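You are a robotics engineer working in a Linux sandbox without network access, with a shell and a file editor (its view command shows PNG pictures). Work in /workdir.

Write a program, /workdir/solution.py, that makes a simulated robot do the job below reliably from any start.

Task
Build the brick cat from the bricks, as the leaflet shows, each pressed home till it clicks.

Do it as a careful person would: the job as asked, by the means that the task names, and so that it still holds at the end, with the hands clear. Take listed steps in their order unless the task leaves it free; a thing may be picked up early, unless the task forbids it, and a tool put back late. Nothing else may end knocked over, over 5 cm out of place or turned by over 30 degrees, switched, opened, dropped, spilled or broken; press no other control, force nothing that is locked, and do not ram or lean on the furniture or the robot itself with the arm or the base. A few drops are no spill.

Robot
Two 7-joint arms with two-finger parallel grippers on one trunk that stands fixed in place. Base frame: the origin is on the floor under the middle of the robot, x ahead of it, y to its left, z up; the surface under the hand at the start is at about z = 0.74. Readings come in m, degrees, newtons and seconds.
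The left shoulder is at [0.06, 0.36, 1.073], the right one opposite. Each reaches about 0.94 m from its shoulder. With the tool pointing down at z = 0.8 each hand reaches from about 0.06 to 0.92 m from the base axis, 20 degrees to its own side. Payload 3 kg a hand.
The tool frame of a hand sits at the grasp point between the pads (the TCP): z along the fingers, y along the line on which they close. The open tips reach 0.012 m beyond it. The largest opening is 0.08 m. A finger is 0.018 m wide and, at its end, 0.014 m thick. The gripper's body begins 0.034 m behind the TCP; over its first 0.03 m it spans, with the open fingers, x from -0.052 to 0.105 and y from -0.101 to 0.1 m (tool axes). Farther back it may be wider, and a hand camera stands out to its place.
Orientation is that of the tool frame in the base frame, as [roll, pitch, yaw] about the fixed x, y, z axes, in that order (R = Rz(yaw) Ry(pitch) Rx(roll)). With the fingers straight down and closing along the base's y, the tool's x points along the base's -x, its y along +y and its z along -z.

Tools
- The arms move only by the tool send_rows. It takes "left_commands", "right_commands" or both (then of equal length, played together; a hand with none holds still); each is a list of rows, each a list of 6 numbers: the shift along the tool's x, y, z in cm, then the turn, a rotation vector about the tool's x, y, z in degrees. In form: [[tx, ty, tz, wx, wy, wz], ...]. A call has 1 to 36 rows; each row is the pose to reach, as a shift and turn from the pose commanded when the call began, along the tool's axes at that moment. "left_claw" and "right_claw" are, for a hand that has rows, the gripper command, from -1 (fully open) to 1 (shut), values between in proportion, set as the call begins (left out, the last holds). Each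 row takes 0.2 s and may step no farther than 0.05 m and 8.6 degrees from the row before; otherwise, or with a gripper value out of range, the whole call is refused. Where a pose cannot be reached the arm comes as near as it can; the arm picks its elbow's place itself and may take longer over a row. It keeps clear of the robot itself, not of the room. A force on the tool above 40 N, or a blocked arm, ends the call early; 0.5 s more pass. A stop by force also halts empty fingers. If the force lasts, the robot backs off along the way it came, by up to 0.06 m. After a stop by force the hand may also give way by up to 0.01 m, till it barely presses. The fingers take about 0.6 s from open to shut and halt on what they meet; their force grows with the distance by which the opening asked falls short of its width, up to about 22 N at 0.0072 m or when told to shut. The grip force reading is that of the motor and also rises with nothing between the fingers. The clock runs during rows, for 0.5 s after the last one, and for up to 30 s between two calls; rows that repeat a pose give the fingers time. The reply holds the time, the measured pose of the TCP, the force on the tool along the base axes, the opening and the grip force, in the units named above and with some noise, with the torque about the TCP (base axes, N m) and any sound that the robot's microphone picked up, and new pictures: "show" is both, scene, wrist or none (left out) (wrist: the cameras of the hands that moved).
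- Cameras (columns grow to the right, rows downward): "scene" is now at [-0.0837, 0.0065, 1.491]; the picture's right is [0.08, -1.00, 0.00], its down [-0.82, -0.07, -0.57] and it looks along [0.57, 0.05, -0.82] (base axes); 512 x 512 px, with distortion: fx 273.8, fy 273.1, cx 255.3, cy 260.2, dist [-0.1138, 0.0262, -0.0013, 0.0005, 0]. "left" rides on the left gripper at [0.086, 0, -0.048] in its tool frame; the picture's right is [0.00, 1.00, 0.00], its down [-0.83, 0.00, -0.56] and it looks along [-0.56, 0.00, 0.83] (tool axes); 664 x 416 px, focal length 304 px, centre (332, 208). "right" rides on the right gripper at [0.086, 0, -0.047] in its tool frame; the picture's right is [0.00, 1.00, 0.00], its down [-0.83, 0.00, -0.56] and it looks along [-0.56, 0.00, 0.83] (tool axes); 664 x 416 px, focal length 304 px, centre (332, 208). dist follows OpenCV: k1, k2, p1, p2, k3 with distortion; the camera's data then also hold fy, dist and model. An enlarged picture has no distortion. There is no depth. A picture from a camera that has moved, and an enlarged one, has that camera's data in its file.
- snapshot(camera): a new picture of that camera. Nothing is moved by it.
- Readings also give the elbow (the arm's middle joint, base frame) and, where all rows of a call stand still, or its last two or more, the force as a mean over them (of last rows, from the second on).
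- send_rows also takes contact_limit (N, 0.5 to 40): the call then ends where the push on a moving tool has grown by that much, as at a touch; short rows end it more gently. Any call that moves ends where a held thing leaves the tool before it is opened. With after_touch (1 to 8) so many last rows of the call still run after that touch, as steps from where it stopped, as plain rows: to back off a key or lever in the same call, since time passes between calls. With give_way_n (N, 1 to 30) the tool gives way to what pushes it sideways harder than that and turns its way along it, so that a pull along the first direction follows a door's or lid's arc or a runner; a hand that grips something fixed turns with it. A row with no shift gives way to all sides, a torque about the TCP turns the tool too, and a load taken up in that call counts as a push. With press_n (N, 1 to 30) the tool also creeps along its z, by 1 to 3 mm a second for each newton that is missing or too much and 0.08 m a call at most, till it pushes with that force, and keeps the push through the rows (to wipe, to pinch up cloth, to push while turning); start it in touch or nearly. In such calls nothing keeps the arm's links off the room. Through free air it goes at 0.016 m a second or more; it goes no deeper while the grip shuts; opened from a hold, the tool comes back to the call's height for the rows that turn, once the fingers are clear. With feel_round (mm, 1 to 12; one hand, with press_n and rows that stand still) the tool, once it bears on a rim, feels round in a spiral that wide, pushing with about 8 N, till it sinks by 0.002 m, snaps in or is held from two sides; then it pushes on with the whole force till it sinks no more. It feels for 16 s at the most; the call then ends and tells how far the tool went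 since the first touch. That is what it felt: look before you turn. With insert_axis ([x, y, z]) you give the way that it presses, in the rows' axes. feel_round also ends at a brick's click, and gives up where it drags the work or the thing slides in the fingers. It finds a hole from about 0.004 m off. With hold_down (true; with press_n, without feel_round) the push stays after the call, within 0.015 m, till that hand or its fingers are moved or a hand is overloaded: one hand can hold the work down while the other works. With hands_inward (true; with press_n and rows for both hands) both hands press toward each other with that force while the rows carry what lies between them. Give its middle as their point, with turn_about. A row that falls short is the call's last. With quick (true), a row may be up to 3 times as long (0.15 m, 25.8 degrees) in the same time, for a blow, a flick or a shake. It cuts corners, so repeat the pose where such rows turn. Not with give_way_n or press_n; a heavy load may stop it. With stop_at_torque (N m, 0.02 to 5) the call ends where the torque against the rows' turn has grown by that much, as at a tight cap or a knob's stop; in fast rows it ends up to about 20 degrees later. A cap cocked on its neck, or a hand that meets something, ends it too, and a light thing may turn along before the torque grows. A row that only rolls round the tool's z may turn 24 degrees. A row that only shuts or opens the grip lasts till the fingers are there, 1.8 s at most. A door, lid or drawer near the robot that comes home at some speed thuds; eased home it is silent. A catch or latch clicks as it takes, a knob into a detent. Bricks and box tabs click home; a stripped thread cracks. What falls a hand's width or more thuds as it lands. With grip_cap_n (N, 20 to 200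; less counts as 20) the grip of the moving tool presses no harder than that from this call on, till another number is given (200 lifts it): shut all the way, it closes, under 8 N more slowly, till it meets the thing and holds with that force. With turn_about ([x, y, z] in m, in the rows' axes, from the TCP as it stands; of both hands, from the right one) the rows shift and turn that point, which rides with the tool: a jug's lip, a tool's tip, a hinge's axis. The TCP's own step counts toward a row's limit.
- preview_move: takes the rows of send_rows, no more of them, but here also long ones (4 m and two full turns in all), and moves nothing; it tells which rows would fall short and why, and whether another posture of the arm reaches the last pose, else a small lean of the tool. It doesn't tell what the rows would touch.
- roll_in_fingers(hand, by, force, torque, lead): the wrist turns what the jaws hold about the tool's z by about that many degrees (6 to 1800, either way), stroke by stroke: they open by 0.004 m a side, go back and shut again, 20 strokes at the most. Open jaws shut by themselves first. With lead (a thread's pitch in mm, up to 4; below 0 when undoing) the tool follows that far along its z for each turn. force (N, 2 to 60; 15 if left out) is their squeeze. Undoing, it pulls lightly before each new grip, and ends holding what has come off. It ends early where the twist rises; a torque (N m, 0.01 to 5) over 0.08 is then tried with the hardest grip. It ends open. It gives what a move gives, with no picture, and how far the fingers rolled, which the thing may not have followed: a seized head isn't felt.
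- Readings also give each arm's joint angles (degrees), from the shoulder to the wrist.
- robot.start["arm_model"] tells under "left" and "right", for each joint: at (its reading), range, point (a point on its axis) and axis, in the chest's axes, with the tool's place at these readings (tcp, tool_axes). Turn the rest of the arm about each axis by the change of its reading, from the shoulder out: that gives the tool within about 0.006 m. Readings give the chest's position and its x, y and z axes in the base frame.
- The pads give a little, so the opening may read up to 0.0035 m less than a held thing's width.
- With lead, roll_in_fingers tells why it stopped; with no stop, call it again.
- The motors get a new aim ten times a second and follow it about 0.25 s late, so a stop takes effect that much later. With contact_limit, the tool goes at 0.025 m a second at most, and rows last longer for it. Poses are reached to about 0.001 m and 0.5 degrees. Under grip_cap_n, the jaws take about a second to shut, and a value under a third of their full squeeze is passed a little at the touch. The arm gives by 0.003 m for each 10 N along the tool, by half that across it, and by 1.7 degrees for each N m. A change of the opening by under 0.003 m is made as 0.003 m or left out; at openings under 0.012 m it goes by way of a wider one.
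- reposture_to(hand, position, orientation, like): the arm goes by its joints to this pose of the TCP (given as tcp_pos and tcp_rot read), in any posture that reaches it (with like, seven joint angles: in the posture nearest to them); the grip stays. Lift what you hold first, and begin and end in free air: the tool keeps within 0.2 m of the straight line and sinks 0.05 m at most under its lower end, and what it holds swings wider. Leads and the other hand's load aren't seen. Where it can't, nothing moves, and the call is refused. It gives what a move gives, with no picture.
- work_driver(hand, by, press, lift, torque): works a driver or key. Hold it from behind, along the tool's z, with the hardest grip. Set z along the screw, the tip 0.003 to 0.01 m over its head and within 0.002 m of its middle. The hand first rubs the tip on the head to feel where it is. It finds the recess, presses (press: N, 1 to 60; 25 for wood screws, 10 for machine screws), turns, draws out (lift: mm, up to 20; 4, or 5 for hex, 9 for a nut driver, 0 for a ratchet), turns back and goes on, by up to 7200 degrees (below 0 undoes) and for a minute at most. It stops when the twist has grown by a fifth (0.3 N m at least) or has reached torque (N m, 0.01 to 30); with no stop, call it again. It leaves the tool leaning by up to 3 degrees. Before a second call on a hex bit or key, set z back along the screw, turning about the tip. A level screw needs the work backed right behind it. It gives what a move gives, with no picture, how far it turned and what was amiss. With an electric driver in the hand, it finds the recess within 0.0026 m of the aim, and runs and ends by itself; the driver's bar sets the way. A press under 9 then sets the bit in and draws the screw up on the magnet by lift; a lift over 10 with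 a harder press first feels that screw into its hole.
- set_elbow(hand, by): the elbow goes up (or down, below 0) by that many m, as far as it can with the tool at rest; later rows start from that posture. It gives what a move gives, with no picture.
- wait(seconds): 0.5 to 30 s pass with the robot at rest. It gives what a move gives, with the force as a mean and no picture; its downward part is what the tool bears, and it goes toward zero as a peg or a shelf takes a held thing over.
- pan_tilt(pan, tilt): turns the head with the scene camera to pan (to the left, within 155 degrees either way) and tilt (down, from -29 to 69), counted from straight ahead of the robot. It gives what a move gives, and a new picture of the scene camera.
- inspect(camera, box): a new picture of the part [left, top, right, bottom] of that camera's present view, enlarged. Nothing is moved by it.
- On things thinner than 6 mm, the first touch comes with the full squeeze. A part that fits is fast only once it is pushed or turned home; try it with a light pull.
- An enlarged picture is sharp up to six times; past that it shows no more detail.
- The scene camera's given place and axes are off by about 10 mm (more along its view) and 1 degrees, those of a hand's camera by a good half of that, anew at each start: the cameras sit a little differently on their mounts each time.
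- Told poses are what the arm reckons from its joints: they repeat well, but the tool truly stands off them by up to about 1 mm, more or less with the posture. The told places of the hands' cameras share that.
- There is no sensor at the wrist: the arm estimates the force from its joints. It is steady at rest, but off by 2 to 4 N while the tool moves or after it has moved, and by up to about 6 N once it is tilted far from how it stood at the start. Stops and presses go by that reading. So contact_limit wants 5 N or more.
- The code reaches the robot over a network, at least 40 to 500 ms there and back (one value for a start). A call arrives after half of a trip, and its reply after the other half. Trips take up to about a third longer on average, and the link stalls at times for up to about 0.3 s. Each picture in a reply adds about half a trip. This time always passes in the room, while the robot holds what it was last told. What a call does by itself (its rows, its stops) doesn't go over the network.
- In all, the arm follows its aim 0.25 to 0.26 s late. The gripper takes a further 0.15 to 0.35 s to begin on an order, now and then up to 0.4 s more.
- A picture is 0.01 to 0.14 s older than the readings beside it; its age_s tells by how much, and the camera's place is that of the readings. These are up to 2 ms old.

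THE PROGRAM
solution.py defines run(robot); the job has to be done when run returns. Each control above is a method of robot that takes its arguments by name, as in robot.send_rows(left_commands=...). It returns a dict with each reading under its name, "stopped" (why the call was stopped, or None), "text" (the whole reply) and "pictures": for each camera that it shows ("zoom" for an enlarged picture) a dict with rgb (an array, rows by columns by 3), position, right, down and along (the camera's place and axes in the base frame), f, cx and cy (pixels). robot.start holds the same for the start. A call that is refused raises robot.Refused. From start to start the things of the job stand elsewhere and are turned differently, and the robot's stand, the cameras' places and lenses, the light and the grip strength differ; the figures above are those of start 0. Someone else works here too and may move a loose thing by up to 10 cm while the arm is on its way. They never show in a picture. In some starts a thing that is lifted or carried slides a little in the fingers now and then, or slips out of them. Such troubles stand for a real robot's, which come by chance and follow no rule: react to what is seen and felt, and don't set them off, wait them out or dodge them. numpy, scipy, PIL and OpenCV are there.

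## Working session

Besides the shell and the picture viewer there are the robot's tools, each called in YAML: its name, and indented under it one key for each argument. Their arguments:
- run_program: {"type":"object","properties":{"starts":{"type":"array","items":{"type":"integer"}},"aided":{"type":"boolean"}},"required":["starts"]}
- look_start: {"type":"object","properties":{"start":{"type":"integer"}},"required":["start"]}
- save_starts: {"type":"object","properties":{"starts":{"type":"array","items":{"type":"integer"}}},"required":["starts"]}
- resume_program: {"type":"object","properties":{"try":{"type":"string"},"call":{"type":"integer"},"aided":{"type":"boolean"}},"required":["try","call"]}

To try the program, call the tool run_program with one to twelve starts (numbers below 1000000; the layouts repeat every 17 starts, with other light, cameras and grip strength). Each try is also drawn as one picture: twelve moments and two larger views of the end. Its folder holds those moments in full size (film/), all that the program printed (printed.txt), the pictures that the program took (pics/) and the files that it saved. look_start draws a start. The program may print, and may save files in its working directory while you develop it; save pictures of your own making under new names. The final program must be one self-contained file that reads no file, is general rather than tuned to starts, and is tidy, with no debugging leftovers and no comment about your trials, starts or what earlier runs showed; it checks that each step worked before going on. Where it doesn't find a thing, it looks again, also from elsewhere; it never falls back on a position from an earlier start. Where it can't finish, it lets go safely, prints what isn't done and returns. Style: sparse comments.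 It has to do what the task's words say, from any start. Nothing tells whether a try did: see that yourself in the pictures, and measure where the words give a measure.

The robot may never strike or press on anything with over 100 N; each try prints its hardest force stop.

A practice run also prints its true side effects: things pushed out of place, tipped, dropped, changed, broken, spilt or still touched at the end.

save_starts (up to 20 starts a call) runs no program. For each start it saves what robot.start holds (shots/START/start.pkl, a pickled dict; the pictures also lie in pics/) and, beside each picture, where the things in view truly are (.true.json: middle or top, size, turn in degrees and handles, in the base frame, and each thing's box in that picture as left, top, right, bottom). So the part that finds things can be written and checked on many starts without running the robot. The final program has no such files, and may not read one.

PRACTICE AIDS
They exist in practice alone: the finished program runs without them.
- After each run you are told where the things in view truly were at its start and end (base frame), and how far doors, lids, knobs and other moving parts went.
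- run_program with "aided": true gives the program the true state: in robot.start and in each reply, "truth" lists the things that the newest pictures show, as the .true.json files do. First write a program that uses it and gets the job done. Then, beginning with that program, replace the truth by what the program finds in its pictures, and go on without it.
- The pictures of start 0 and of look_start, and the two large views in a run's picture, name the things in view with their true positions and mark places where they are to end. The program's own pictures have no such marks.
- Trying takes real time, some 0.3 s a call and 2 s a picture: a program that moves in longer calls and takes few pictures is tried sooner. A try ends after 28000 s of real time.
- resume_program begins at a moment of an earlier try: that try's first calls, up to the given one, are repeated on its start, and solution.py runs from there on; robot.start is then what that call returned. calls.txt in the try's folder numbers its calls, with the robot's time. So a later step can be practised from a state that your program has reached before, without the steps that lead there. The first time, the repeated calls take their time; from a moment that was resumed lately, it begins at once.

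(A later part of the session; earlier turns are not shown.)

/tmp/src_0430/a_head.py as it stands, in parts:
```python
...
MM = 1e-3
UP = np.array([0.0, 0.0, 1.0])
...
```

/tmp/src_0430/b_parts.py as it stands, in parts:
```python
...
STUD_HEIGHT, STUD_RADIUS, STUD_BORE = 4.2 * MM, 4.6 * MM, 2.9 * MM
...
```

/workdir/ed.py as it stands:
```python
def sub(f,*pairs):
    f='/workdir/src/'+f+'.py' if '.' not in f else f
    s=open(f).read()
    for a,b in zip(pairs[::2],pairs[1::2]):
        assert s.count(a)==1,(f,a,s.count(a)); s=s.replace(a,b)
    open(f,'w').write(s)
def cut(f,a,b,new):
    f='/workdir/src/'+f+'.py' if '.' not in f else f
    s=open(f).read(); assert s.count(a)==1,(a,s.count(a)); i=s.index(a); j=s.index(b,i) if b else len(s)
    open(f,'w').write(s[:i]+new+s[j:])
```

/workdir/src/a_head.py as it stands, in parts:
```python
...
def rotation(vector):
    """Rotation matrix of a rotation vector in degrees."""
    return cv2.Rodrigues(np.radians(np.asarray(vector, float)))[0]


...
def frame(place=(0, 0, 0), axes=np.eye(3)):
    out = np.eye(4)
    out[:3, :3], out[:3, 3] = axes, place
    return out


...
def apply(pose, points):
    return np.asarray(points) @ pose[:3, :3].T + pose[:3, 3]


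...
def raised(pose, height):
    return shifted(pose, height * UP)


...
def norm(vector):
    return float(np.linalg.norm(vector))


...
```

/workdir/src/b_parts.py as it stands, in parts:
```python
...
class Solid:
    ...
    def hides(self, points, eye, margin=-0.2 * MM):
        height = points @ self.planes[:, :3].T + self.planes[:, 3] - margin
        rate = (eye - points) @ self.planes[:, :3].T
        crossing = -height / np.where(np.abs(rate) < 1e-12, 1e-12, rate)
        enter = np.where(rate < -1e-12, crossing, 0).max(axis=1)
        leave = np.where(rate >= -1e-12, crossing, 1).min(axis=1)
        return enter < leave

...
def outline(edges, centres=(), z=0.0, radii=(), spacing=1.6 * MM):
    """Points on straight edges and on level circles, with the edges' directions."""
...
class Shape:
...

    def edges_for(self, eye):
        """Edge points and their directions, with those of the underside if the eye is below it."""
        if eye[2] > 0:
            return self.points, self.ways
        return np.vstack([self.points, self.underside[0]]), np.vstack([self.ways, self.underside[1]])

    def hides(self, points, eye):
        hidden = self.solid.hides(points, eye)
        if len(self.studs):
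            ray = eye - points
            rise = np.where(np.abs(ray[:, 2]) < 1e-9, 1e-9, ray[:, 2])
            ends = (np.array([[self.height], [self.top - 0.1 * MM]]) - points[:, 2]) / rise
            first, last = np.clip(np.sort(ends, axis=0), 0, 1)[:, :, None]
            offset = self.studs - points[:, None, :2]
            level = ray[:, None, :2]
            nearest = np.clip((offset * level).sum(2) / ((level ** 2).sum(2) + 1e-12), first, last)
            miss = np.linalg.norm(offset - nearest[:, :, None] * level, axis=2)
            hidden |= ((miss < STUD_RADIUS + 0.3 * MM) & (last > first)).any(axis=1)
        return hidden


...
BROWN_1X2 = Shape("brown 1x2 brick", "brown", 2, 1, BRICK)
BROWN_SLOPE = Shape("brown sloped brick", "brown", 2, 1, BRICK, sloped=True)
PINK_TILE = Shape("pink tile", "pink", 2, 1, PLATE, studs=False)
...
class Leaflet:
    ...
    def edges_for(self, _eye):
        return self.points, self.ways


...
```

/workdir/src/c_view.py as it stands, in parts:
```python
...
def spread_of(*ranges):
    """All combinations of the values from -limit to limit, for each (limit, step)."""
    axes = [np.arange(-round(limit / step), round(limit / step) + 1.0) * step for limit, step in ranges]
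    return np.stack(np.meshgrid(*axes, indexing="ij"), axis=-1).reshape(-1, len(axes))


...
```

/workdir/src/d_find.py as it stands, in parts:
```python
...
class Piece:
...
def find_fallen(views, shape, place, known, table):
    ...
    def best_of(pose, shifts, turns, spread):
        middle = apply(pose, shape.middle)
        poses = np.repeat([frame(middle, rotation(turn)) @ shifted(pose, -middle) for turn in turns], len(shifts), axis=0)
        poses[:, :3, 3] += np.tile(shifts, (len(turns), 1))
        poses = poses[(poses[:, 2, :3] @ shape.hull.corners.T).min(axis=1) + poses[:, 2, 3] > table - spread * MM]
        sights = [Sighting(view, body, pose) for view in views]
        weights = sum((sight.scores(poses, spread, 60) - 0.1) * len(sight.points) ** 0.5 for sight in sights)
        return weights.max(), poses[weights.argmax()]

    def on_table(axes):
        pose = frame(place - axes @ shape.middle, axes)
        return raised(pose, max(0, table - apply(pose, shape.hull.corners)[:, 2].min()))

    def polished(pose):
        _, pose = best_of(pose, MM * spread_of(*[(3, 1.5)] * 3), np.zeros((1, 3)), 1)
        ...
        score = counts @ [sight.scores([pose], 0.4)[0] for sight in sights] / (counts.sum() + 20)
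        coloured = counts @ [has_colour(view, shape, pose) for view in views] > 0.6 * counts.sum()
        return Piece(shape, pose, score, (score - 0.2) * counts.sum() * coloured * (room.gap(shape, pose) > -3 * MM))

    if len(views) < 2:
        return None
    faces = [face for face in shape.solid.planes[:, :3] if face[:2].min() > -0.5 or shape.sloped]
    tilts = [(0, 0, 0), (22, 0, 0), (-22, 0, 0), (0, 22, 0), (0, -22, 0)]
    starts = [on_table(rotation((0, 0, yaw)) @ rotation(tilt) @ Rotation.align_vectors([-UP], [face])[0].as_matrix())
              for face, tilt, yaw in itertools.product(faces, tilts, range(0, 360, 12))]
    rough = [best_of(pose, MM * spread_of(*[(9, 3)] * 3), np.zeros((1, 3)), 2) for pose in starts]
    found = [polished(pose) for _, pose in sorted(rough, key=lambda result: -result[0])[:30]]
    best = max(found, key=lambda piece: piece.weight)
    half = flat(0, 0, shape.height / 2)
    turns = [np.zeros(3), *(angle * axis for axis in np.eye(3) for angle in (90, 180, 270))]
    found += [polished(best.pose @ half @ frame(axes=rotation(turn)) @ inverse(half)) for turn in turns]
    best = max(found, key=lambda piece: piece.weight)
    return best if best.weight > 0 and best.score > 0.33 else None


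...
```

```bash
cd /workdir; cat > /tmp/p6.py <<'E'
from ed import *
sub('d_find', '''        poses = poses[(poses[:, 2, :3] @ shape.hull.corners.T).min(axis=1) + poses[:, 2, 3] > table - spread * MM]
''', '''        poses[:, 2, 3] = np.maximum(poses[:, 2, 3], table - (poses[:, 2, :3] @ shape.hull.corners.T).min(axis=1))
''', '''    def on_table(axes):
        pose = frame(place - axes @ shape.middle, axes)
        return raised(pose, max(0, table - apply(pose, shape.hull.corners)[:, 2].min()))

''', '', '''    starts = [on_table(rotation((0, 0, yaw)) @ rotation(tilt) @ Rotation.align_vectors([-UP], [face])[0].as_matrix())
              for face, tilt, yaw in itertools.product(faces, tilts, range(0, 360, 12))]
    rough = [best_of(pose, MM * spread_of(*[(9, 3)] * 3), np.zeros((1, 3)), 2) for pose in starts]
''', '''    starts = [rotation((0, 0, yaw)) @ rotation(tilt) @ Rotation.align_vectors([-UP], [face])[0].as_matrix()
              for face, tilt, yaw in itertools.product(faces, tilts, range(0, 360, 12))]
    shifts = MM * (spread_of((9, 3), (9, 3), (6, 3)) - (0, 0, 3))
    rough = [best_of(frame(place - axes @ shape.middle, axes), shifts, np.zeros((1, 3)), 2) for axes in starts]
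''')
E
PYTHONPATH=. python /tmp/p6.py; export OMP_NUM_THREADS=1 OPENBLAS_NUM_THREADS=1; (timeout 560 python t17.py 0,1,2,3 > /tmp/o1 2>&1 & timeout 560 python t17.py 5,7,8,10 > /tmp/o2 2>&1; wait); cat /tmp/o1 /tmp/o2 | sed 's/true ([^)]*)//; s/  */ /g; s/sloped brick/sl/' | cut -c1-200
```

```text
0 0 red 2x2 plate 6 blobs [[0, 0, 2]] 1s -> [-0.2 0.2 1.7] up [-0.02 -0.01 1. ] 0.63 520 16s
0 1 no views
0 2 brown 1x2 brick 14 blobs [[2, -1, 4], [159, 25, 4], [245, 218, -2]] 2s -> [-1. -0.4 0.8] up [0.99 0.11 0.01] 0.61 309 16s
1 0 brown sl 6 blobs [[-1, -3, 0], [-169, -99, 10], [-132, -61, 126]] 1s -> [ 0.1 -0.5 1. ] up [-1. 0.09 -0. ] 0.58 132 12s
1 1 pink tile 5 blobs [[2, -3, 7], [-4, 11, 14]] 0s -> [0.2 0.2 2.1] up [ 0. 0. -1.] 0.78 350 11s
1 2 orange 2x3 brick 6 blobs [[8, 1, 3], [-15, 0, 11], [102, 277, 8]] 1s -> [-0.3 0. 1. ] up [ 0. 0. -1.] 0.88 1101 18s
1 3 brown sl 13 blobs [[2, -1, -1], [-121, -53, -4], [-46, -23, 7]] 1s -> [ 0.2 -0.7 1.1] up [-0.01 -0. 1. ] 0.67 372 20s
2 0 brown sl 5 blobs [[-10, -24, 42], [-28, -37, 38], [-7, 15, -2]] 0s -> [-1. 0.2 1.4] up [ 1. -0.07 -0. ] 0.57 219 18s
2 1 brown sl 6 blobs [[-2, -4, 8], [-23, -36, 21], [20, -35, 21]] 1s -> [0.1 0.6 1.4] up [ 0.23 0.34 -0.91] 0.71 396 18s
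2 2 pink tile 14 blobs [[0, 1, 4]] 1s -> [-0.4 0.8 2.4] up [-0.07 -0.01 1. ] 0.69 254 14s
3 0 brown 1x2 brick 6 blobs [[3, -8, 7], [45, 76, 2], [-15, -87, 39]] 1s -> [ 2.9 -9.5 5. ] up [ 0.25 -0.95 0.19] 0.53 258 14s
3 1 brown sl 6 blobs [[2, 5, 3], [38, 63, 124], [-2, 3, 21]] 0s -> [-0.6 -0.1 1.5] up [ 0.07 -1. -0.02] 0.60 324 19s
3 2 brown sl 6 blobs [[2, 5, 4], [69, 2, 16], [56, 112, -4]] 1s -> [-0. 0.9 1.7] up [-0.29 -0.96 -0.04] 0.62 326 18s
3 3 red 2x2 plate 14 blobs [[0, 2, 4], [17, -4, -12]] 1s -> None
5 0 orange 2x4 brick 5 blobs [[-1, -6, 3], [-298, -127, 30], [-336, -143, 1]] 1s -> [-0.4 1.4 1.2] up [-0.01 -0. 1. ] 0.66 838 18s
5 1 pink tile 6 blobs [[-1, 1, 6], [-14, 9, 21]] 0s -> [1.1 0.2 1.8] up [-0.01 0.01 1. ] 0.87 343 13s
5 2 brown sl 6 blobs [[-1, 3, 4], [98, 227, -3], [77, 32, -4]] 1s -> [0.7 0.3 1.2] up [-0.31 -0.95 0.02] 0.71 367 19s
5 3 brown 1x2 brick 14 blobs [[3, 2, 3], [-12, 3, 16], [53, 138, 5]] 2s -> [ 1.4 -0.3 0.9] up [-0.05 -1. -0. ] 0.68 431 16s
7 0 red 2x2 plate 6 blobs [[0, 1, 3], [8, 10, 18], [28, 275, 6]] 0s -> [ 0.7 -0.2 0.2] up [-0.35 0.13 0.93] 0.64 483 16s
7 1 orange 2x4 brick 3 blobs [[-13, -11, 2], [1, 18, 11], [-26, 0, 42]] 0s -> [-3.3 -0.4 0.3] up [ 0.01 -0. -1. ] 0.86 808 11s
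7 2 brown sl 3 blobs [[-2, -3, 7], [-14, -24, 25], [-86, -222, 45]] 0s -> [0.6 1.9 0.2] up [-0.55 -0.83 -0.01] 0.63 118 7s
7 3 orange 2x4 brick 12 blobs [[8, -9, 5], [-5, 178, 3], [-14, 19, 4]] 1s -> [-4.1 -1.9 0.5] up [ 0.5 0.35 -0.79] 0.40 372 19s
8 0 brown sl 6 blobs [[10, 4, 0], [-213, 88, -9], [-249, 82, -10]] 1s -> [9. 4. 2.5] up [-0.01 -0. 1. ] 0.54 263 19s
8 1 brown sl 8 blobs [[2, 2, 4], [-50, -60, 12], [-34, -332, 27]] 1s -> [ 0.2 1.2 -0. ] up [ 0.3 -0.56 -0.77] 0.58 337 18s
10 0 white 2x2 brick 6 blobs [[0, 0, 8], [157, 48, -8], [118, 90, 3]] 1s -> [0. 0.3 1.9] up [-0. -0.01 -1. ] 0.78 727 17s
10 1 orange 2x3 brick 6 blobs [[-4, 0, 13], [-229, -88, 17], [-254, -124, -4]] 1s -> [-6.9 3.4 2.4] up [-0.86 0.52 -0.01] 0.42 326 17s
10 2 no views
10 3 orange 2x4 brick 13 blobs [[5, 9, 11], [-250, -95, 1], [14, -41, 8]] 1s -> None
```

```bash
cd /workdir; cat > /tmp/p7.py <<'E'
from ed import *
cut('b_parts', '''    def edges_for(self, eye):
        """Edge''', "    def hides(self, points, eye):\n        hidden = self.solid", '''    def edges_for(self, eye):
        """Edge points and their directions, with the underside and the studs' profiles where the eye sees them."""
        edges = [(self.points, self.ways)] + [self.underside] * bool(eye[2] < 0)
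        if abs(eye[2]) < 0.4 * norm(eye[:2]) and len(self.studs):
            near = (STUD_RADIUS + 0.35 * MM) * np.r_[eye[:2], 0] / norm(eye[:2])
            side, rise = np.cross(UP, near), STUD_HEIGHT * UP
            lines = [(side, side + rise), (-side, rise - side), (near + rise - 0.6 * side, near + rise + 0.6 * side)]
            edges.append(outline((np.r_[stud, self.height] + line for stud in self.studs for line in lines)))
        return map(np.vstack, zip(*edges))

''')
E
PYTHONPATH=. python /tmp/p7.py; export OMP_NUM_THREADS=1 OPENBLAS_NUM_THREADS=1; (timeout 560 python t17.py 0,3,5 > /tmp/o1 2>&1 & timeout 560 python t17.py 7,10,2 > /tmp/o2 2>&1; wait); cat /tmp/o1 /tmp/o2 | sed 's/true ([^)]*)//; s/  */ /g; s/sloped brick/sl/; s/blobs.*]] //' | cut -c1-200
```

```text
0 0 red 2x2 plate 6 1s -> [-0.2 0.2 1.7] up [-0.02 -0.01 1. ] 0.63 520 16s
0 1 no views
0 2 brown 1x2 brick 14 2s -> [-1. -0.4 0.8] up [0.99 0.11 0.01] 0.59 308 16s
3 0 brown 1x2 brick 6 1s -> [ 2.9 -9.4 5. ] up [ 0.25 -0.95 0.2 ] 0.51 264 15s
3 1 brown sl 6 0s -> [-0.5 -0.1 1.5] up [ 0.07 -1. -0.02] 0.60 336 18s
3 2 brown sl 6 1s -> [-0.1 0.7 1.7] up [-0.29 -0.96 -0.02] 0.61 331 20s
3 3 red 2x2 plate 14 1s -> None
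5 0 orange 2x4 brick 5 1s -> [-0.4 1.4 1.2] up [-0.01 -0. 1. ] 0.66 838 19s
5 1 pink tile 6 0s -> [1.1 0.2 1.8] up [-0.01 0.01 1. ] 0.87 343 13s
5 2 brown sl 6 1s -> [0.6 0.3 1.2] up [-0.32 -0.95 0.02] 0.69 369 19s
5 3 brown 1x2 brick 14 2s -> [ 1.4 -0.3 0.9] up [-0.05 -1. -0. ] 0.68 456 16s
7 0 red 2x2 plate 6 1s -> [ 0.7 -0.2 0.2] up [-0.35 0.13 0.93] 0.64 483 16s
7 1 orange 2x4 brick 3 0s -> [-3.3 -0.4 0.3] up [ 0.01 -0. -1. ] 0.86 808 12s
7 2 brown sl 3 0s -> [0.6 1.9 0.2] up [-0.55 -0.83 -0.01] 0.63 118 8s
7 3 orange 2x4 brick 12 1s -> [-4.1 -1.9 0.5] up [ 0.5 0.35 -0.79] 0.40 372 20s
10 0 white 2x2 brick 6 1s -> [0. 0.3 1.9] up [-0. -0.01 -1. ] 0.78 727 17s
10 1 orange 2x3 brick 6 1s -> [-3.9 1.3 2.9] up [ 0.86 -0.51 -0.04] 0.57 642 19s
10 2 no views
10 3 orange 2x4 brick 13 1s -> [-3.3 2.3 2.5] up [-0.78 0.62 -0.06] 0.39 384 21s
2 0 brown sl 5 0s -> [-1. 0.2 1.4] up [ 1. -0.07 -0. ] 0.56 217 19s
2 1 brown sl 6 1s -> [0.1 0.6 1.4] up [ 0.23 0.34 -0.91] 0.70 395 19s
2 2 pink tile 14 1s -> [-0.4 0.8 2.4] up [-0.07 -0.01 1. ] 0.69 254 13s
```

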